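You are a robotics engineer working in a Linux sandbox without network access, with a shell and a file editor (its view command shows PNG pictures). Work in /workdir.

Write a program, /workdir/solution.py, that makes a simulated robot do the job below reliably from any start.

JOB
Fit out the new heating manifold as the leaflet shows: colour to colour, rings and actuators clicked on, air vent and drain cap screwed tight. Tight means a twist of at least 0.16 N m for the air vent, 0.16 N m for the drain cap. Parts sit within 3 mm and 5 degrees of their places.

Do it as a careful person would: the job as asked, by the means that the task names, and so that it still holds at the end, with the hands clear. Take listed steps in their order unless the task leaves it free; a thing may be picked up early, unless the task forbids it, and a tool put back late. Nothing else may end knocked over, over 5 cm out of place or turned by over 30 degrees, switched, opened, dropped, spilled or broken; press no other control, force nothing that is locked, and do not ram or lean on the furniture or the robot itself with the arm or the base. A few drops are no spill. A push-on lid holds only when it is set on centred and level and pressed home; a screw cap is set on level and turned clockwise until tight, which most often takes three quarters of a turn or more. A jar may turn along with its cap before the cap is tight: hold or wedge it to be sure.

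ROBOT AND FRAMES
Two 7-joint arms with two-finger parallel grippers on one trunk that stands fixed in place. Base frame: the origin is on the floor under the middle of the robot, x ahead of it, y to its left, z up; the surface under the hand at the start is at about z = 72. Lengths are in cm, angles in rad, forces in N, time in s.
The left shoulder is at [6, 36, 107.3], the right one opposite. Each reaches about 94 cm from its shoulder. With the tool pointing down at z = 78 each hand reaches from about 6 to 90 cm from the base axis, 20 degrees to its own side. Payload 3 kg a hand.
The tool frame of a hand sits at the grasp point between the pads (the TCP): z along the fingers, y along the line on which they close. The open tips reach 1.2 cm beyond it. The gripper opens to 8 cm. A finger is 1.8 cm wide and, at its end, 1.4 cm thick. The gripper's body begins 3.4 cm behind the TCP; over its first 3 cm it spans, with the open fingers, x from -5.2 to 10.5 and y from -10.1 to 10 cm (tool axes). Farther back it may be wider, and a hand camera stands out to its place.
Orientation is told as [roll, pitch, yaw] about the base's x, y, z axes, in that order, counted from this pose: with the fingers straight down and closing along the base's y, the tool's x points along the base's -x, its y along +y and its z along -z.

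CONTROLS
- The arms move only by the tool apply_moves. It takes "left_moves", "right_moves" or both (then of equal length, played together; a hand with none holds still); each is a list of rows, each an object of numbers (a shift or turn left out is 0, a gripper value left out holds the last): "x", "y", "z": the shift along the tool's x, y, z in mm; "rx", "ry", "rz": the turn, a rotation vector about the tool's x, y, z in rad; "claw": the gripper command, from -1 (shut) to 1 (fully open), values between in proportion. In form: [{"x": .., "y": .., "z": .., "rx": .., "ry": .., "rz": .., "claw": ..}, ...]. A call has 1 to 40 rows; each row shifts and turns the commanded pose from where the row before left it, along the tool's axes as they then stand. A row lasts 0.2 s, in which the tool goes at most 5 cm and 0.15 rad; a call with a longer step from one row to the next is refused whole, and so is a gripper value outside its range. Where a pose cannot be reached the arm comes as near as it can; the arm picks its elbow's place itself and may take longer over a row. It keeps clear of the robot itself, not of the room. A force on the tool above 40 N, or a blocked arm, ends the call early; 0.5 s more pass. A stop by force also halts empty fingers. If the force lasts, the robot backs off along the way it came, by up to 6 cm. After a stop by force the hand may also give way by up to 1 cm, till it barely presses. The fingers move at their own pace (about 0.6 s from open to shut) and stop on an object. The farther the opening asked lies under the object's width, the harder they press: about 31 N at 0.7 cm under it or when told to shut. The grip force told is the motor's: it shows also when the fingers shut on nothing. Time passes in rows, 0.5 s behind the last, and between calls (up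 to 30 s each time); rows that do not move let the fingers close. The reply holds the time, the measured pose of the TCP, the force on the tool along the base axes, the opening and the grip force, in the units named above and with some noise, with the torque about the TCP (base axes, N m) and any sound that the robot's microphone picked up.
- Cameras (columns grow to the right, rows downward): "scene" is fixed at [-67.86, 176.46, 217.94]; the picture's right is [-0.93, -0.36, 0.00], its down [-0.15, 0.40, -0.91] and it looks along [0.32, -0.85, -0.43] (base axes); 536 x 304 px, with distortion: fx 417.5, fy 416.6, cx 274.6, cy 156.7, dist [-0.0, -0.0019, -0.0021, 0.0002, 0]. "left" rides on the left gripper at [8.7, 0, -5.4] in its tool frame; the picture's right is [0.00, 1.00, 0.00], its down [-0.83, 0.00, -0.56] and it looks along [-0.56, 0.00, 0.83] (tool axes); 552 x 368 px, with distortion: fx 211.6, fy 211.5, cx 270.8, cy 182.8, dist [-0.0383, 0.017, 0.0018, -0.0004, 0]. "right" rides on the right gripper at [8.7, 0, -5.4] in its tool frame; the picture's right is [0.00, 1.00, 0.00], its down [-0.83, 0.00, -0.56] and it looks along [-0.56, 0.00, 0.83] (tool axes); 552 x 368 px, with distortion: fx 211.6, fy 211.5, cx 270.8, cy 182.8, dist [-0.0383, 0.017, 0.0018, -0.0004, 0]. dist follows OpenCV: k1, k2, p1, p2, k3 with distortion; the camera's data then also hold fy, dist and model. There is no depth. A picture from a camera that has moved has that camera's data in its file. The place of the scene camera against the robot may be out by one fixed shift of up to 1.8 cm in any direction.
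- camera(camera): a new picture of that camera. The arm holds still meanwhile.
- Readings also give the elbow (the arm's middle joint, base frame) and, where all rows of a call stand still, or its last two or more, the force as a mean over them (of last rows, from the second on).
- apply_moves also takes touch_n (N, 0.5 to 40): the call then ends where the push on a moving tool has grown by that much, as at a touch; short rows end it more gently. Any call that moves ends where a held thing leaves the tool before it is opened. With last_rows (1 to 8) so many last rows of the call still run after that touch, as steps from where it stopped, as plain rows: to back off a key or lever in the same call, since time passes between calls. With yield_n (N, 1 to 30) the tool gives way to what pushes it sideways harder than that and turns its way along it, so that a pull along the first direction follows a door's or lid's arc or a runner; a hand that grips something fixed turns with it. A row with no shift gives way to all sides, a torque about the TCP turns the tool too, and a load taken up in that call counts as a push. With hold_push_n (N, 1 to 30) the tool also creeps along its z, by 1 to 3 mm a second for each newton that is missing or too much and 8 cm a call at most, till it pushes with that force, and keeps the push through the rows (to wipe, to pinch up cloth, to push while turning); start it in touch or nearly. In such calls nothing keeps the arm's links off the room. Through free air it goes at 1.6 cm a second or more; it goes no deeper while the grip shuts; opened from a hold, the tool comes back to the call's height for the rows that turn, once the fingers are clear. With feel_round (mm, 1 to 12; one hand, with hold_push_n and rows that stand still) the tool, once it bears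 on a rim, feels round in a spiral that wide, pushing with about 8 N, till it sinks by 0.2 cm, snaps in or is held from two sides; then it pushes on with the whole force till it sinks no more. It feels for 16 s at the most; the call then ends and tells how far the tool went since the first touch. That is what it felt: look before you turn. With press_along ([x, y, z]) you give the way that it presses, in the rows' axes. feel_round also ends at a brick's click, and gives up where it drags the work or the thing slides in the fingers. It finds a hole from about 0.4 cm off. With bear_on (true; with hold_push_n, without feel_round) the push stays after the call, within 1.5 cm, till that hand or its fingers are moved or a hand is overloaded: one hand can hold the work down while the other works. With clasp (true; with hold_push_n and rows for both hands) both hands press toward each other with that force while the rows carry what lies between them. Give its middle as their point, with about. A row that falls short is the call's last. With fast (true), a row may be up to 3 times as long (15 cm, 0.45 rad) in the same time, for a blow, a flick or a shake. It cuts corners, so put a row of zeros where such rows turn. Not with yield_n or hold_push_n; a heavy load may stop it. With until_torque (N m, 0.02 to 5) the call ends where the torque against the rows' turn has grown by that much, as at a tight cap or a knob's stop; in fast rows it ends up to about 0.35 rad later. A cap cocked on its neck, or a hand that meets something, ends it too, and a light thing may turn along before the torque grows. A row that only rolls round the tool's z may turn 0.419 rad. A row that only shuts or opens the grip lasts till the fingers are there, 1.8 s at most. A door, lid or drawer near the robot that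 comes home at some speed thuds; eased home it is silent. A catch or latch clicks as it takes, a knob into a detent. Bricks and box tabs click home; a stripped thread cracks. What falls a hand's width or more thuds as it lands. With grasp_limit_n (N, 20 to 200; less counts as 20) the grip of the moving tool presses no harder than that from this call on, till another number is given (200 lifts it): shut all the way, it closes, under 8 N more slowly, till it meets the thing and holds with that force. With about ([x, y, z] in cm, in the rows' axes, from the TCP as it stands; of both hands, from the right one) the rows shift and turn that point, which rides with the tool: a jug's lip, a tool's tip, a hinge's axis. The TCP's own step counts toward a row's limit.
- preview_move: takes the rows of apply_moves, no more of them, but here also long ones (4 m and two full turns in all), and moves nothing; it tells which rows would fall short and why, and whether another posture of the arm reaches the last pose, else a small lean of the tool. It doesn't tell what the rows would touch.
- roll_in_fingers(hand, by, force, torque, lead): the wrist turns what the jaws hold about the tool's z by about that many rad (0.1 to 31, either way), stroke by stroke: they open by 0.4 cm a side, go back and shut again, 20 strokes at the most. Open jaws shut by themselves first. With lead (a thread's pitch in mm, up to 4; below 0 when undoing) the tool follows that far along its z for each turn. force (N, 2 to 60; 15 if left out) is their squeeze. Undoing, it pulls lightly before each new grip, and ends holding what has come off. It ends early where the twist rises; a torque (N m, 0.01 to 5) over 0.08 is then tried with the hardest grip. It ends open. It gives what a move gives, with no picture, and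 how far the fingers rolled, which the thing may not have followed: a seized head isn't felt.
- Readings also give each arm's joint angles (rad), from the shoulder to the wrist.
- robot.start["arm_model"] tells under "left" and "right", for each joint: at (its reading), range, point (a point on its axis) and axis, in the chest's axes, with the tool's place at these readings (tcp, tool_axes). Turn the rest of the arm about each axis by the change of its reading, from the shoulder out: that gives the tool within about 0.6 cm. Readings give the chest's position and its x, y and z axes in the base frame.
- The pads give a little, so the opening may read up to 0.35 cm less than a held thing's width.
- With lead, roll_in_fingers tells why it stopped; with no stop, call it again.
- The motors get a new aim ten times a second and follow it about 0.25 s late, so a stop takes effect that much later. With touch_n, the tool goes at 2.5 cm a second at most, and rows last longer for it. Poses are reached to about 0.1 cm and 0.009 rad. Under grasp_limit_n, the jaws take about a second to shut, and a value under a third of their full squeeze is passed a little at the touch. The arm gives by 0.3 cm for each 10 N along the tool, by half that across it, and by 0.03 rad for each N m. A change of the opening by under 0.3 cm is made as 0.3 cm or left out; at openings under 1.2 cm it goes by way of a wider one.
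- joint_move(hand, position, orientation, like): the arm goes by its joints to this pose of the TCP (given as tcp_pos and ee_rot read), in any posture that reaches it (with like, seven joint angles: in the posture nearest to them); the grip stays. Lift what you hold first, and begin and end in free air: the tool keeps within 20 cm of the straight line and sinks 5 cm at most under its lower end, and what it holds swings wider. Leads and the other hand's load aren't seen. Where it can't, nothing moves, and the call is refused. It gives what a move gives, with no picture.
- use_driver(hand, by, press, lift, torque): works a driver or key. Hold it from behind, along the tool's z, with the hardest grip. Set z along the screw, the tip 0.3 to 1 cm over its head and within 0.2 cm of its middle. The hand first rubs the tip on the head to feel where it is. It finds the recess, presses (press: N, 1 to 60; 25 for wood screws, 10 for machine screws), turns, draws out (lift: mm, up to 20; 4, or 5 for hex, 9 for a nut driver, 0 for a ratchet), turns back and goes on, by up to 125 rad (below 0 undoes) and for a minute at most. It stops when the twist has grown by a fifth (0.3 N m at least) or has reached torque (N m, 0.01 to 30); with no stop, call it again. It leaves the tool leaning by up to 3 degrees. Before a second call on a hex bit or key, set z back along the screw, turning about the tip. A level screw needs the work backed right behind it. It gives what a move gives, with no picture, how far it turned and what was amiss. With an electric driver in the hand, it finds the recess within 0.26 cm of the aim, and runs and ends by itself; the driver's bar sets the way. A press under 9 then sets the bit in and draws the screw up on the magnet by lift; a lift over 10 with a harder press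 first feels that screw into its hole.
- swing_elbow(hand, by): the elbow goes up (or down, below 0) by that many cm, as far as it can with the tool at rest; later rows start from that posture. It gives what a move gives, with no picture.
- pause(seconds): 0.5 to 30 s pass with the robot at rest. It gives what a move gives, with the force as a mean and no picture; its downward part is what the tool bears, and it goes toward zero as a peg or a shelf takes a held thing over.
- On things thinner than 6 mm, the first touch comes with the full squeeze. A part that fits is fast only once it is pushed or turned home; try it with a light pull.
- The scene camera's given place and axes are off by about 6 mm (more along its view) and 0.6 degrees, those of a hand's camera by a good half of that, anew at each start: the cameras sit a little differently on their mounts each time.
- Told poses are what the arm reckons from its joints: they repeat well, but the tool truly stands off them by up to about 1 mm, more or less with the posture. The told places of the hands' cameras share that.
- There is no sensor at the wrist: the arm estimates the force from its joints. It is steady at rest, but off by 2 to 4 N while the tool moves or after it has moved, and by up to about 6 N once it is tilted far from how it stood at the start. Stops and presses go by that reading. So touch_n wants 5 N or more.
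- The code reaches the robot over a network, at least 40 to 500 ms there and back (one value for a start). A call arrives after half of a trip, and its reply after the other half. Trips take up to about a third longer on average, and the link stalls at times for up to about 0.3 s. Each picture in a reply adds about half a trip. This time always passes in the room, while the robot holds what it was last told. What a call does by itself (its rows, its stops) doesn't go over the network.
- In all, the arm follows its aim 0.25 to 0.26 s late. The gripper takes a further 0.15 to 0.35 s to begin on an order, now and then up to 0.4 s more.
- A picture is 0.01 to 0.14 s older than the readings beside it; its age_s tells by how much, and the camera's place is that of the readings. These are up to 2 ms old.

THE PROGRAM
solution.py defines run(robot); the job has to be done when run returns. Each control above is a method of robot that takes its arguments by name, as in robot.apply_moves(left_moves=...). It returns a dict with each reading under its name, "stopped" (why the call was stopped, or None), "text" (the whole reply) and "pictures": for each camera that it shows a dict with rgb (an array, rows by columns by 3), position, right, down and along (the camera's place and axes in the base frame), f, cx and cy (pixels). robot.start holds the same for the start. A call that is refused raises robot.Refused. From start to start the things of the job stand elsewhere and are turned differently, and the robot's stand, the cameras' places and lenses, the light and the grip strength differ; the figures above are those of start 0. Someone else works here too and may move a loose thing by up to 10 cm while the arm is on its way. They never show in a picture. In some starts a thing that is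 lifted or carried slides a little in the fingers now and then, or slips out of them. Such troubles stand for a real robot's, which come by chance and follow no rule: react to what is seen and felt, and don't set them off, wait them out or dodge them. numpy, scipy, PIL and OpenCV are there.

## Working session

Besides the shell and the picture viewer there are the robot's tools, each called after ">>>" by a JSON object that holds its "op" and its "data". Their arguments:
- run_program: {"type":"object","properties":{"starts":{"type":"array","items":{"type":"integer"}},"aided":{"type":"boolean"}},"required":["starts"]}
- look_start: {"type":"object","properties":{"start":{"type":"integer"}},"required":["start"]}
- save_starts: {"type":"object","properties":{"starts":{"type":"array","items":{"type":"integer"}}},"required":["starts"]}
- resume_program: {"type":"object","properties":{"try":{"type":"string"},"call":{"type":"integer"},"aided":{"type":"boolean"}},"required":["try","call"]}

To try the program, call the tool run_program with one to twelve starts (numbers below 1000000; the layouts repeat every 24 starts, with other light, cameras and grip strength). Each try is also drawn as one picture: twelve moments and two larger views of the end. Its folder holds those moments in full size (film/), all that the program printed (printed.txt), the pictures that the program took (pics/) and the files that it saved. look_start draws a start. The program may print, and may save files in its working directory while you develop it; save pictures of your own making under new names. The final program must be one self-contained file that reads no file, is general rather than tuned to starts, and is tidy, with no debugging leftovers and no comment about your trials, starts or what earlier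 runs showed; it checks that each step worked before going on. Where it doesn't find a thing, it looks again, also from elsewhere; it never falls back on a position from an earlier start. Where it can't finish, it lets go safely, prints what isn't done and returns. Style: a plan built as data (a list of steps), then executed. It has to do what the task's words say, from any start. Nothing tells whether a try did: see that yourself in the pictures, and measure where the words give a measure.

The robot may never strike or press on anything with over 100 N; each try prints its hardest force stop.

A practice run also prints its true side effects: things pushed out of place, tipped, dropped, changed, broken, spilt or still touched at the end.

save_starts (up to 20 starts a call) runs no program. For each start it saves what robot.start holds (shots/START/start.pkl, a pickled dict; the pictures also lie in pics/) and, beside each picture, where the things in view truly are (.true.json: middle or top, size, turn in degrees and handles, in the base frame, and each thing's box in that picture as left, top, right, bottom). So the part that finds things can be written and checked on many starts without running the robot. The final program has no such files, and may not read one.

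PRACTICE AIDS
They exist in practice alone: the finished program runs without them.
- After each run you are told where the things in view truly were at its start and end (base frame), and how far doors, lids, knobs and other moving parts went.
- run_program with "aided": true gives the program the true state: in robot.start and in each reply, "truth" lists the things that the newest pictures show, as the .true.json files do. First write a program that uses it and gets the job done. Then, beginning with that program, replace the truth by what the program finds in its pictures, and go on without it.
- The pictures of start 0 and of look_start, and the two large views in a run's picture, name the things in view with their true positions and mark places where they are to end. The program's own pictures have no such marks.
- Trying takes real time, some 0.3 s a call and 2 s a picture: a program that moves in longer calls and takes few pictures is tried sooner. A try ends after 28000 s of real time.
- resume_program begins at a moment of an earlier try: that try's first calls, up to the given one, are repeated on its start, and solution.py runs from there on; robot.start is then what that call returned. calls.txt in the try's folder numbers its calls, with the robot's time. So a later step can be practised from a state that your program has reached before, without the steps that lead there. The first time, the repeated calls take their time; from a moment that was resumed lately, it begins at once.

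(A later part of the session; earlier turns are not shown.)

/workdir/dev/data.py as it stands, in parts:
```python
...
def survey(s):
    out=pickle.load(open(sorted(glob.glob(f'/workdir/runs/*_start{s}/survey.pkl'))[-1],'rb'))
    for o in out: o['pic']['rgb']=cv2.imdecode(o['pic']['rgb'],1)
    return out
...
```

View /workdir/tmp/a.png

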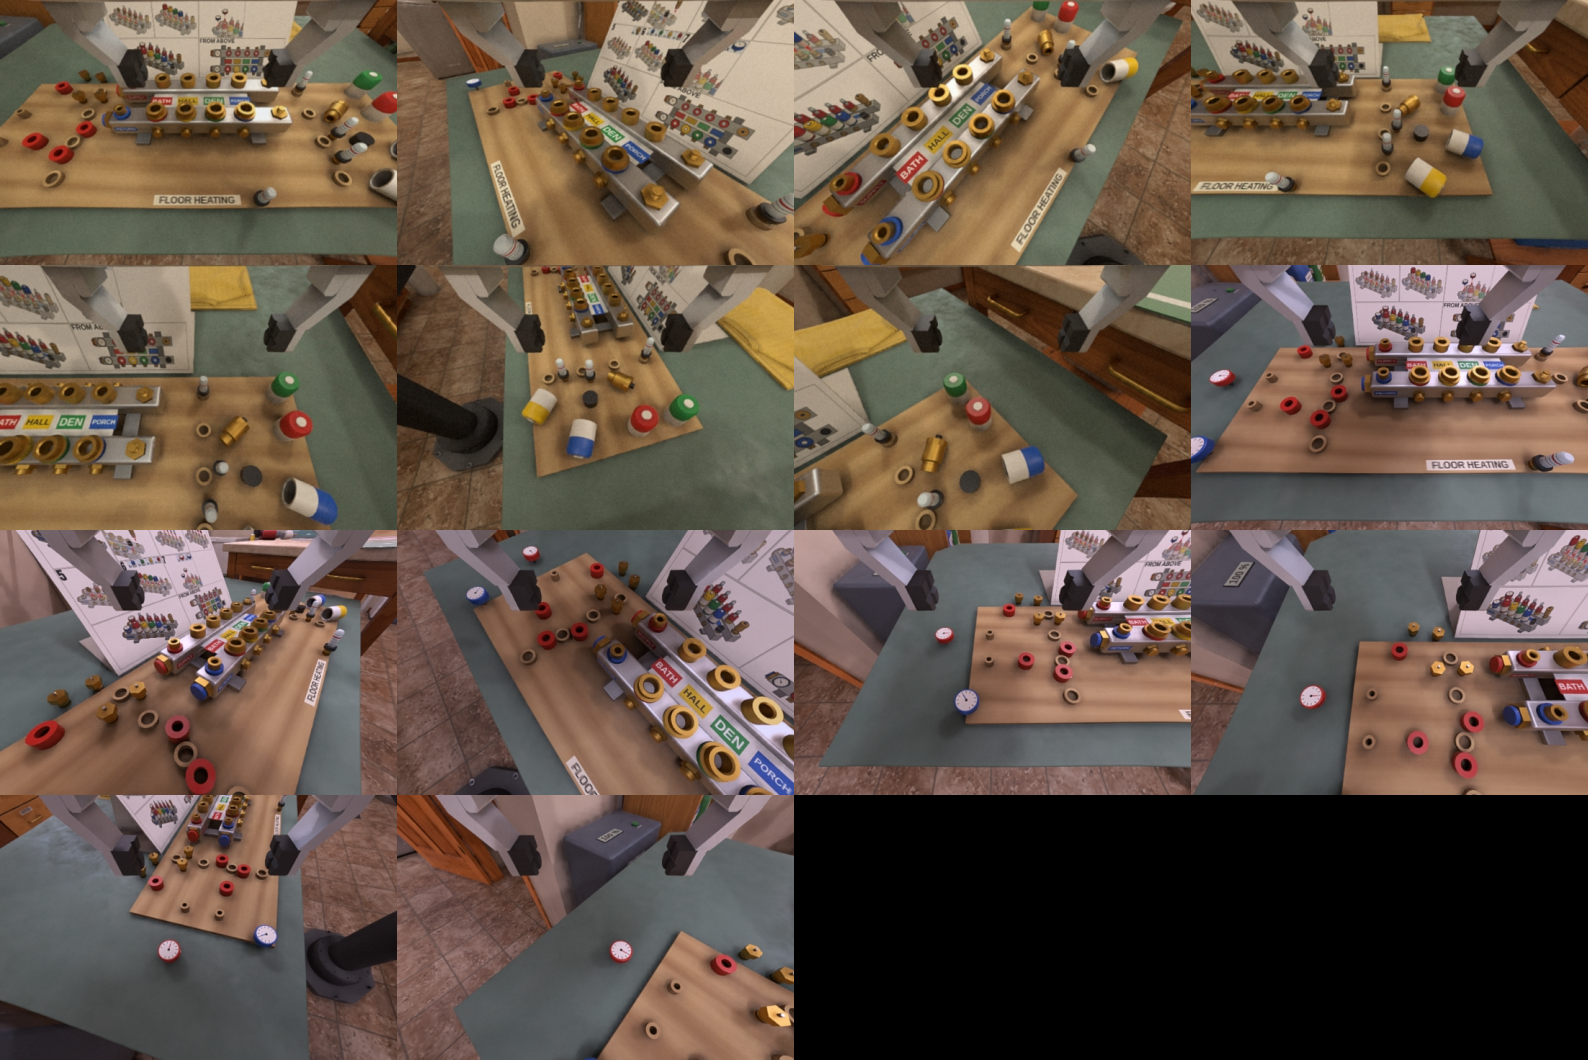

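```bash
cd /workdir && ls && cat dev/base.py && cat dev/geo.py && cat dev/data.py && cat dev/mont.py && cat solution.py | tail -60
```

```text
dev
pics
runs
shots
solution.py
start0
tmp
import math, pickle, json, time
import numpy as np, cv2
from scipy.spatial.transform import Rotation as Rot
R0 = np.diag([-1.0, 1.0, -1.0])
def rpy(r=0, p=0, y=0):
    return Rot.from_euler('xyz', [r, p, y]).as_matrix() @ R0
class Bot:
    def __init__(s, robot):
        s.r = robot; s.last = robot.start; s.n = 0
    def pose(s, h):
        return np.array(s.last[h + '_tcp_pos'], float), rpy(*s.last[h + '_ee_rot'])
    def rows(s, h, p, R, step=4.0, turn=0.14, frm=None):
        p0, Ra = frm or s.pose(h)
        p = np.array(p, float)
        rv = Rot.from_matrix(Ra.T @ R).as_rotvec()
        n = max(1, int(math.ceil(max(np.linalg.norm(p - p0) / step, np.linalg.norm(rv) / turn))))
        out = []; Rc = Ra
        for i in range(n):
            d = Rc.T @ (p - p0) / n * 10
            out.append(dict(x=d[0], y=d[1], z=d[2], rx=rv[0] / n, ry=rv[1] / n, rz=rv[2] / n))
            Rc = Rc @ Rot.from_rotvec(rv / n).as_matrix()
        return [{k: float(v) for k, v in r.items()} for r in out]
    def go(s, h, p, R, step=4.0, claw=None, **kw):
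        rows = s.rows(h, p, R, step)
        if claw is not None: rows[0]['claw'] = claw
        for i in range(0, len(rows), 40):
            s.last = s.r.apply_moves(**{h + '_moves': rows[i:i + 40]}, **kw)
        q, Q = s.pose(h)
        print('go', h, np.round(p, 2), '->', q, s.last[h + '_ee_rot'], s.last['stopped'], list(s.last.get('pictures', {})))
        return s.last
    def snap(s, h, name):
        r = s.r.camera(camera=h)
        pic = r['pictures'][h]
        pickle.dump(dict(pic=pic, truth=r.get('truth'), rd={k: v for k, v in r.items() if k not in ('pictures', 'truth')}), open(name + '.pkl', 'wb'))
        return r
    def grip(s, h, w, **kw):
        s.last = s.r.apply_moves(**{h + '_moves': [dict(claw=max(-1.0, w / 4 - 1))]}, **kw)
        print('grip', h, w, s.last[h + '_gripper_width'], s.last[h + '_finger_force'], s.last['t'])
    def say(s, h, tag=''):
        l = s.last
        print(tag, l['t'], l[h + '_tcp_pos'], l[h + '_ee_rot'], 'F', l[h + '_ft_force'], 'T', l[h + '_torque'], 'w', l[h + '_gripper_width'], l[h + '_finger_force'], '| stopped:', l['stopped'],
              {k: v for k, v in l.items() if not k.startswith(('left_', 'right_', 'chest', 'head', 'right joints', 'left joints')) and k not in ('t', 'text', 'truth', 'pictures', 'stopped')})
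def look_pose(cam, target):
    cam=np.array(cam,float); a=np.array(target,float)-cam; a/=np.linalg.norm(a)
    r=np.cross([0,0,1.0],a); r/=np.linalg.norm(r)
    d=np.cross(a,r)
    C=np.stack([r,d,a],1)
    Ct=np.stack([[0,1,0],[-0.829,0,-0.559],[-0.559,0,0.829]],1)
    R=C@Ct.T
    return cam-R@np.array([8.7,0,-5.4]),R
def _go(s, h, p, R, step=4.0, claw=None, quiet=True, **kw):
    rows = s.rows(h, p, R, step)
    if claw is not None: rows[0]['claw'] = claw
    for i in range(0, len(rows), 40):
        s.last = s.r.apply_moves(**{h + '_moves': rows[i:i + 40]}, **kw)
    if s.last['stopped'] or np.linalg.norm(s.pose(h)[0] - p) > 0.3 or not quiet: s.say(h, 'go ' + str(np.round(p, 2)))
def _fine(s, h, p, R, n=3):
    for i in range(n):
        s.go(h, p, R, step=1.5)
        e = s.pose(h)[0] - p; a = Rot.from_matrix(s.pose(h)[1] @ R.T).as_rotvec()
        if np.linalg.norm(e) < 0.04: break
    print('fine', i, np.round(e, 2), np.round(a, 3))
def _do(s, h, rows, tag='', **kw):
    s.last = s.r.apply_moves(**{h + '_moves': rows}, **kw); s.say(h, tag)
Bot.go = _go; Bot.fine = _fine; Bot.do = _do
def down(R): return [float(v) for v in R.T @ [0, 0, -1.0]]

def _say(s, h, tag=''):
    l = s.last
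    ex = {k: v for k, v in l.items() if not k.startswith(('left_', 'right_', 'chest', 'head', 'right joints', 'left joints', 'stopped')) and k not in ('t', 'text', 'truth', 'pictures')}
    st = (l['stopped'] or '').split(';')[0].replace('stopped in ', '').replace(' (right hand)', '').replace(' (left hand)', '')
    print(tag, l['t'], l[h + '_tcp_pos'], l[h + '_ee_rot'], 'F', l[h + '_ft_force'], 'T', l[h + '_torque'], 'w', l[h + '_gripper_width'], st, ex or '')
Bot.say = _say
def _grip(s, h, w, **kw):
    s.last = s.r.apply_moves(**{h + '_moves': [dict(claw=max(-1.0, w / 4 - 1))]}, **kw); s.say(h, 'grip%g' % w)
Bot.grip = _grip
def pick(b,h,p,R,w,**kw):
    b.go(h,[p[0],p[1],90],R,claw=w/4-1)
    b.go(h,[p[0],p[1],p[2]+1.5],R,step=3)
    b.fine(h,p,R)
    b.grip(h,0,**kw)
    b.go(h,[p[0],p[1],92],R,step=3)
def spin(R, a, n):
    v = R.T @ [0, 0, a / n]
    return [dict(rx=float(v[0]), ry=float(v[1]), rz=float(v[2]))] * n
import numpy as np, cv2, pickle
def load(f):
    d=pickle.load(open(f,'rb')); return d['pic'] if 'pic' in d else d
def ray(p,u,v):
    K=np.array([[p['f'],0,p['cx']],[0,p['fy'],p['cy']],[0,0,1]])
    x,y=cv2.undistortPoints(np.array([[[u,v]]],float),K,np.array(p['dist'],float))[0,0]
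    d=x*p['right']+y*p['down']+p['along']; return d/np.linalg.norm(d)
def proj(p,P):
    P=np.asarray(P,float)-p['position']
    z=P@p['along']; x=P@p['right']/z; y=P@p['down']/z
    k=p['dist']; r2=x*x+y*y; f=1+k[0]*r2+k[1]*r2*r2
    xd=x*f+2*k[2]*x*y+k[3]*(r2+2*x*x); yd=y*f+k[2]*(r2+2*y*y)+2*k[3]*x*y
    return np.stack([p['f']*xd+p['cx'],p['fy']*yd+p['cy']],-1)
def tri(obs):
    A=np.zeros((3,3)); b=np.zeros(3)
    for p,u,v in obs:
        d=ray(p,u,v); M=np.eye(3)-np.outer(d,d); A+=M; b+=M@p['position']
    X=np.linalg.solve(A,b); return X,[np.round(proj(p,X)-[u,v],1) for p,u,v in obs]
def unrot(u,v,s=3): return 551-((u+0.5)/s-0.5),367-((v+0.5)/s-0.5)
def ortho(p,z,x0,x1,y0,y1,s):
    X,Y=np.meshgrid(x1-np.arange(int((x1-x0)*s))/s,y1-np.arange(int((y1-y0)*s))/s,indexing='ij')
    uv=proj(p,np.stack([X,Y,np.full_like(X,z)],-1)).astype('f4')
    return cv2.remap(p['rgb'],uv[...,0],uv[...,1],cv2.INTER_CUBIC)
import pickle, glob, cv2, json
def survey(s):
    out=pickle.load(open(sorted(glob.glob(f'/workdir/runs/*_start{s}/survey.pkl'))[-1],'rb'))
    for o in out: o['pic']['rgb']=cv2.imdecode(o['pic']['rgb'],1)
    return out
STARTS=[0,3,4,7,9,11,13,15,16,17,25,34]
DY={0:-5,1:0,2:5,3:5,4:0,5:0,6:5,7:-5,8:-5,9:0,10:0,11:0,12:8,13:5,14:0,15:5,16:-5,17:5,18:0,19:-8}
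import sys; sys.path.insert(0,'/workdir/dev')
from geo import *
# usage: mont.py dir cols crop(u0,v0,u1,v1 in rotated picture) scale names...
d=sys.argv[1]; cols=int(sys.argv[2]); u0,v0,u1,v1=map(int,sys.argv[3].split(',')); sc=float(sys.argv[4]); ims=[]
for n in sys.argv[5:]:
    rgb=cv2.imread(f'{d}/{n}')[:,:,::-1] if n.endswith('.png') else load(f'{d}/{n}.pkl')['rgb']
    im=cv2.resize(cv2.rotate(rgb,cv2.ROTATE_180)[v0:v1,u0:u1],None,fx=sc,fy=sc,interpolation=cv2.INTER_CUBIC).copy()
    cv2.putText(im,n.split('/')[-1],(4,16),0,0.55,(255,255,255),2); ims.append(im)
while len(ims)%cols: ims.append(ims[0]*0)
cv2.imwrite('/workdir/tmp/a.png',np.vstack([np.hstack(ims[i:i+cols]) for i in range(0,len(ims),cols)])[:,:,::-1])
        s.last = s.r.apply_moves(**{h + '_moves': [dict(claw=max(-1.0, w / 4 - 1))]}, **kw)
        print('grip', h, w, s.last[h + '_gripper_width'], s.last[h + '_finger_force'], s.last['t'])
    def say(s, h, tag=''):
        l = s.last
        print(tag, l['t'], l[h + '_tcp_pos'], l[h + '_ee_rot'], 'F', l[h + '_ft_force'], 'T', l[h + '_torque'], 'w', l[h + '_gripper_width'], l[h + '_finger_force'], '| stopped:', l['stopped'],
              {k: v for k, v in l.items() if not k.startswith(('left_', 'right_', 'chest', 'head', 'right joints', 'left joints')) and k not in ('t', 'text', 'truth', 'pictures', 'stopped')})
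def look_pose(cam, target):
    cam=np.array(cam,float); a=np.array(target,float)-cam; a/=np.linalg.norm(a)
    r=np.cross([0,0,1.0],a); r/=np.linalg.norm(r)
    d=np.cross(a,r)
    C=np.stack([r,d,a],1)
    Ct=np.stack([[0,1,0],[-0.829,0,-0.559],[-0.559,0,0.829]],1)
    R=C@Ct.T
    return cam-R@np.array([8.7,0,-5.4]),R
def _go(s, h, p, R, step=4.0, claw=None, quiet=True, **kw):
    rows = s.rows(h, p, R, step)
    if claw is not None: rows[0]['claw'] = claw
    for i in range(0, len(rows), 40):
        s.last = s.r.apply_moves(**{h + '_moves': rows[i:i + 40]}, **kw)
    if s.last['stopped'] or np.linalg.norm(s.pose(h)[0] - p) > 0.3 or not quiet: s.say(h, 'go ' + str(np.round(p, 2)))
def _fine(s, h, p, R, n=3):
    for i in range(n):
        s.go(h, p, R, step=1.5)
        e = s.pose(h)[0] - p; a = Rot.from_matrix(s.pose(h)[1] @ R.T).as_rotvec()
        if np.linalg.norm(e) < 0.04: break
    print('fine', i, np.round(e, 2), np.round(a, 3))
def _do(s, h, rows, tag='', **kw):
    s.last = s.r.apply_moves(**{h + '_moves': rows}, **kw); s.say(h, tag)
Bot.go = _go; Bot.fine = _fine; Bot.do = _do
def down(R): return [float(v) for v in R.T @ [0, 0, -1.0]]

def _say(s, h, tag=''):
    l = s.last
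    ex = {k: v for k, v in l.items() if not k.startswith(('left_', 'right_', 'chest', 'head', 'right joints', 'left joints', 'stopped')) and k not in ('t', 'text', 'truth', 'pictures')}
    st = (l['stopped'] or '').split(';')[0].replace('stopped in ', '').replace(' (right hand)', '').replace(' (left hand)', '')
    print(tag, l['t'], l[h + '_tcp_pos'], l[h + '_ee_rot'], 'F', l[h + '_ft_force'], 'T', l[h + '_torque'], 'w', l[h + '_gripper_width'], st, ex or '')
Bot.say = _say
def _grip(s, h, w, **kw):
    s.last = s.r.apply_moves(**{h + '_moves': [dict(claw=max(-1.0, w / 4 - 1))]}, **kw); s.say(h, 'grip%g' % w)
Bot.grip = _grip
def pick(b,h,p,R,w,**kw):
    b.go(h,[p[0],p[1],90],R,claw=w/4-1)
    b.go(h,[p[0],p[1],p[2]+1.5],R,step=3)
    b.fine(h,p,R)
    b.grip(h,0,**kw)
    b.go(h,[p[0],p[1],92],R,step=3)
def spin(R, a, n):
    v = R.T @ [0, 0, a / n]
    return [dict(rx=float(v[0]), ry=float(v[1]), rz=float(v[2]))] * n
def run(robot):
    b = Bot(robot); out=[]
    for h,sg in (('right',-1),('left',1)):
        if h=='right': b.go('left',[45,45,105],rpy(0,0,0))
        else: b.go('right',[45,-45,105],rpy(0,0,0))
        for x,y,z,yaw,pit in [(66,6,92,0,0),(72,14,90,-0.9,-0.25),(72,8,90,0.9,0.2),(64,30,92,0,0),(80,28,92,0,0.15),(72,40,92,-1.3,0.1),(74,42,92,0.7,0)]:
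            b.go(h,[x,sg*y,z],rpy(0,pit,sg*yaw))
            r=robot.camera(camera=h)
            out.append(dict(hand=h,pic=r['pictures'][h],truth=r.get('truth'),rd={k:v for k,v in b.last.items() if k not in ('pictures','truth','text')}))
    for o in out: o['pic']['rgb']=cv2.imencode('.png',o['pic']['rgb'])[1]
    pickle.dump(out,open('survey.pkl','wb'))
```

View /workdir/start0/pics/000_scene.png

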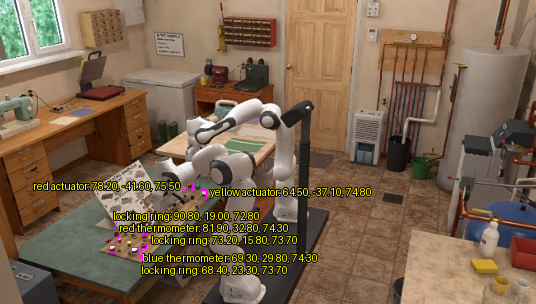

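```bash
cd /workdir && cat > tmp/v.py <<'E'
import sys; sys.path.insert(0,'dev')
from data import *; import numpy as np
s=int(sys.argv[1]); idx=[int(a) for a in sys.argv[2].split(',')]
S=survey(s)
ims=[cv2.rotate(S[i]['pic']['rgb'],cv2.ROTATE_180) for i in idx]
while len(ims)%3: ims.append(ims[0]*0)
cv2.imwrite('tmp/a.png',np.vstack([np.hstack(ims[i:i+3]) for i in range(0,len(ims),3)])[:,:,::-1])
E
python3 tmp/v.py 0 0,1,2,3,4,5,6,7,8,10,11,13; python3 - <<'E'
import sys; sys.path.insert(0,'/workdir/dev')
from data import *
S=survey(0)
print({k:v for k,v in S[0]['pic'].items() if k!='rgb'})
print(S[0]['truth'])
print(S[0]['rd'])
E
```

```text
{'position': array([57.2 , -5.99, 97.43]), 'right': array([ 2.e-04,  1.e+00, -9.e-04]), 'down': array([8.279e-01, 4.000e-04, 5.609e-01]), 'along': array([ 0.5609, -0.001 , -0.8279]), 'f': 211.6, 'cx': 270.8, 'cy': 182.8, 'fy': 211.5, 'dist': array([-0.0383,  0.017 ,  0.0018, -0.0004,  0.    ]), 'model': 'radial', 'age_s': 0.027}
[{'name': 'valve insert', 'centre': [76.1, 25.7, 74.4], 'size': [2.0, 2.4, 3.1], 'yaw': -174.0, 'tilt': 0, 'foot_top_z': [72.9, 76.0]}, {'name': 'flow meter', 'centre': [61.2, -22.5, 75.7], 'size': [2.1, 2.1, 5.7], 'yaw': -26.0, 'tilt': 0, 'foot_top_z': [72.9, 78.6]}, {'name': 'valve insert', 'centre': [67.7, 17.6, 74.4], 'size': [2.0, 2.4, 3.1], 'yaw': -11.0, 'tilt': 0, 'foot_top_z': [72.9, 76.0]}, {'name': 'flow meter', 'centre': [71.4, -28.0, 75.7], 'size': [2.1, 2.1, 5.7], 'yaw': -90.0, 'tilt': 0, 'foot_top_z': [72.9, 78.6]}, {'name': 'valve insert', 'centre': [80.3, 17.4, 74.4], 'size': [2.0, 2.4, 3.1], 'yaw': 26.0, 'tilt': 0, 'foot_top_z': [72.9, 76.0]}, {'name': 'flow meter', 'centre': [75.7, -31.7, 75.7], 'size': [2.1, 2.1, 5.7], 'yaw': 101.0, 'tilt': 0, 'foot_top_z': [72.9, 78.6]}, {'name': 'valve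 insert', 'centre': [83.4, 24.9, 74.4], 'size': [2.0, 2.4, 3.1], 'yaw': 171.0, 'tilt': 0, 'foot_top_z': [72.9, 76.0]}, {'name': 'flow meter', 'centre': [85.0, -28.0, 75.7], 'size': [2.1, 2.1, 5.7], 'yaw': -90.0, 'tilt': 0, 'foot_top_z': [72.9, 78.6]}, {'name': 'blue thermometer', 'centre': [69.3, 29.8, 74.3], 'size': [3.6, 3.6, 2.8], 'yaw': -91.0, 'tilt': 0, 'foot_top_z': [72.9, 75.7]}, {'name': 'red thermometer', 'centre': [81.9, 32.8, 74.3], 'size': [3.6, 3.6, 2.8], 'yaw': -34.0, 'tilt': 0, 'foot_top_z': [72.9, 75.7]}, {'name': 'red actuator', 'centre': [78.2, -41.6, 75.5], 'size': [3.8, 3.8, 5.2], 'yaw': -90.0, 'tilt': 0, 'foot_top_z': [72.9, 78.1]}, {'name': 'locking ring', 'centre': [73.2, 15.8, 73.7], 'size': [3.0, 2.8, 1.6], 'yaw': -178.0, 'tilt': 0, 'foot_top_z': [72.9, 74.5]}, {'name': 'yellow actuator', 'centre': [64.5, -37.1, 74.8], 'size': [3.8, 3.8, 5.2], 'yaw': 29.0, 'tilt': 90, 'foot_top_z': [72.4, 77.2]}, {'name': 'locking ring', 'centre': [68.4, 23.3, 73.7], 'size': [3.0, 2.8, 1.6], 'yaw': -17.0, 'tilt': 0, 'foot_top_z': [72.9, 74.5]}, {'name': 'green actuator', 'centre': [85.0, -41.6, 75.5], 'size': [3.8, 3.8, 5.2], 'yaw': -90.0, 'tilt': 0, 'foot_top_z': [72.9, 78.1]}, {'name': 'locking ring', 'centre': [90.8, 19.0, 72.8], 'size': [3.0, 2.8, 1.6], 'yaw': 95.0, 'tilt': 0, 'foot_top_z': [72.0, 73.6]}]
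{'stopped': None, 't': 4.0, 'left_tcp_pos': [44.92, 44.93, 105.01], 'left_ee_rot': [0.0, 0.002, 0.0], 'left_ft_force': [1.1, 0.3, 1.6], 'left_torque': [-0.04, 0.2, -0.18], 'left_gripper_width': 8.0, 'left_finger_force': 0.1, 'left_joint angles': [-0.061, -0.433, -0.159, 2.567, -0.079, 1.005, -0.162], 'left_elbow': [0.1, 36.91, 139.38], 'right_tcp_pos': [66.0, -5.99, 91.98], 'right_ee_rot': [-0.001, 0.0, -0.002], 'right_ft_force': [-2.0, -0.5, -0.1], 'right_torque': [0.1, -0.25, 0.04], 'right_gripper_width': 8.0, 'right_finger_force': 0.0, 'right_joint angles': [0.326, 0.541, 0.159, 1.71, -0.106, 0.901, 0.531], 'right_elbow': [27.61, -27.32, 130.19], "right joints allow a turn about the tool's z of": [2.094, -4.538], 'chest position': [-0.04, -0.02, 107.31], 'chest axes': [[1.0, 0.0, 0.0002], [0.0, 1.0, 0.0002], [-0.0002, -0.0002, 1.0]]}
```

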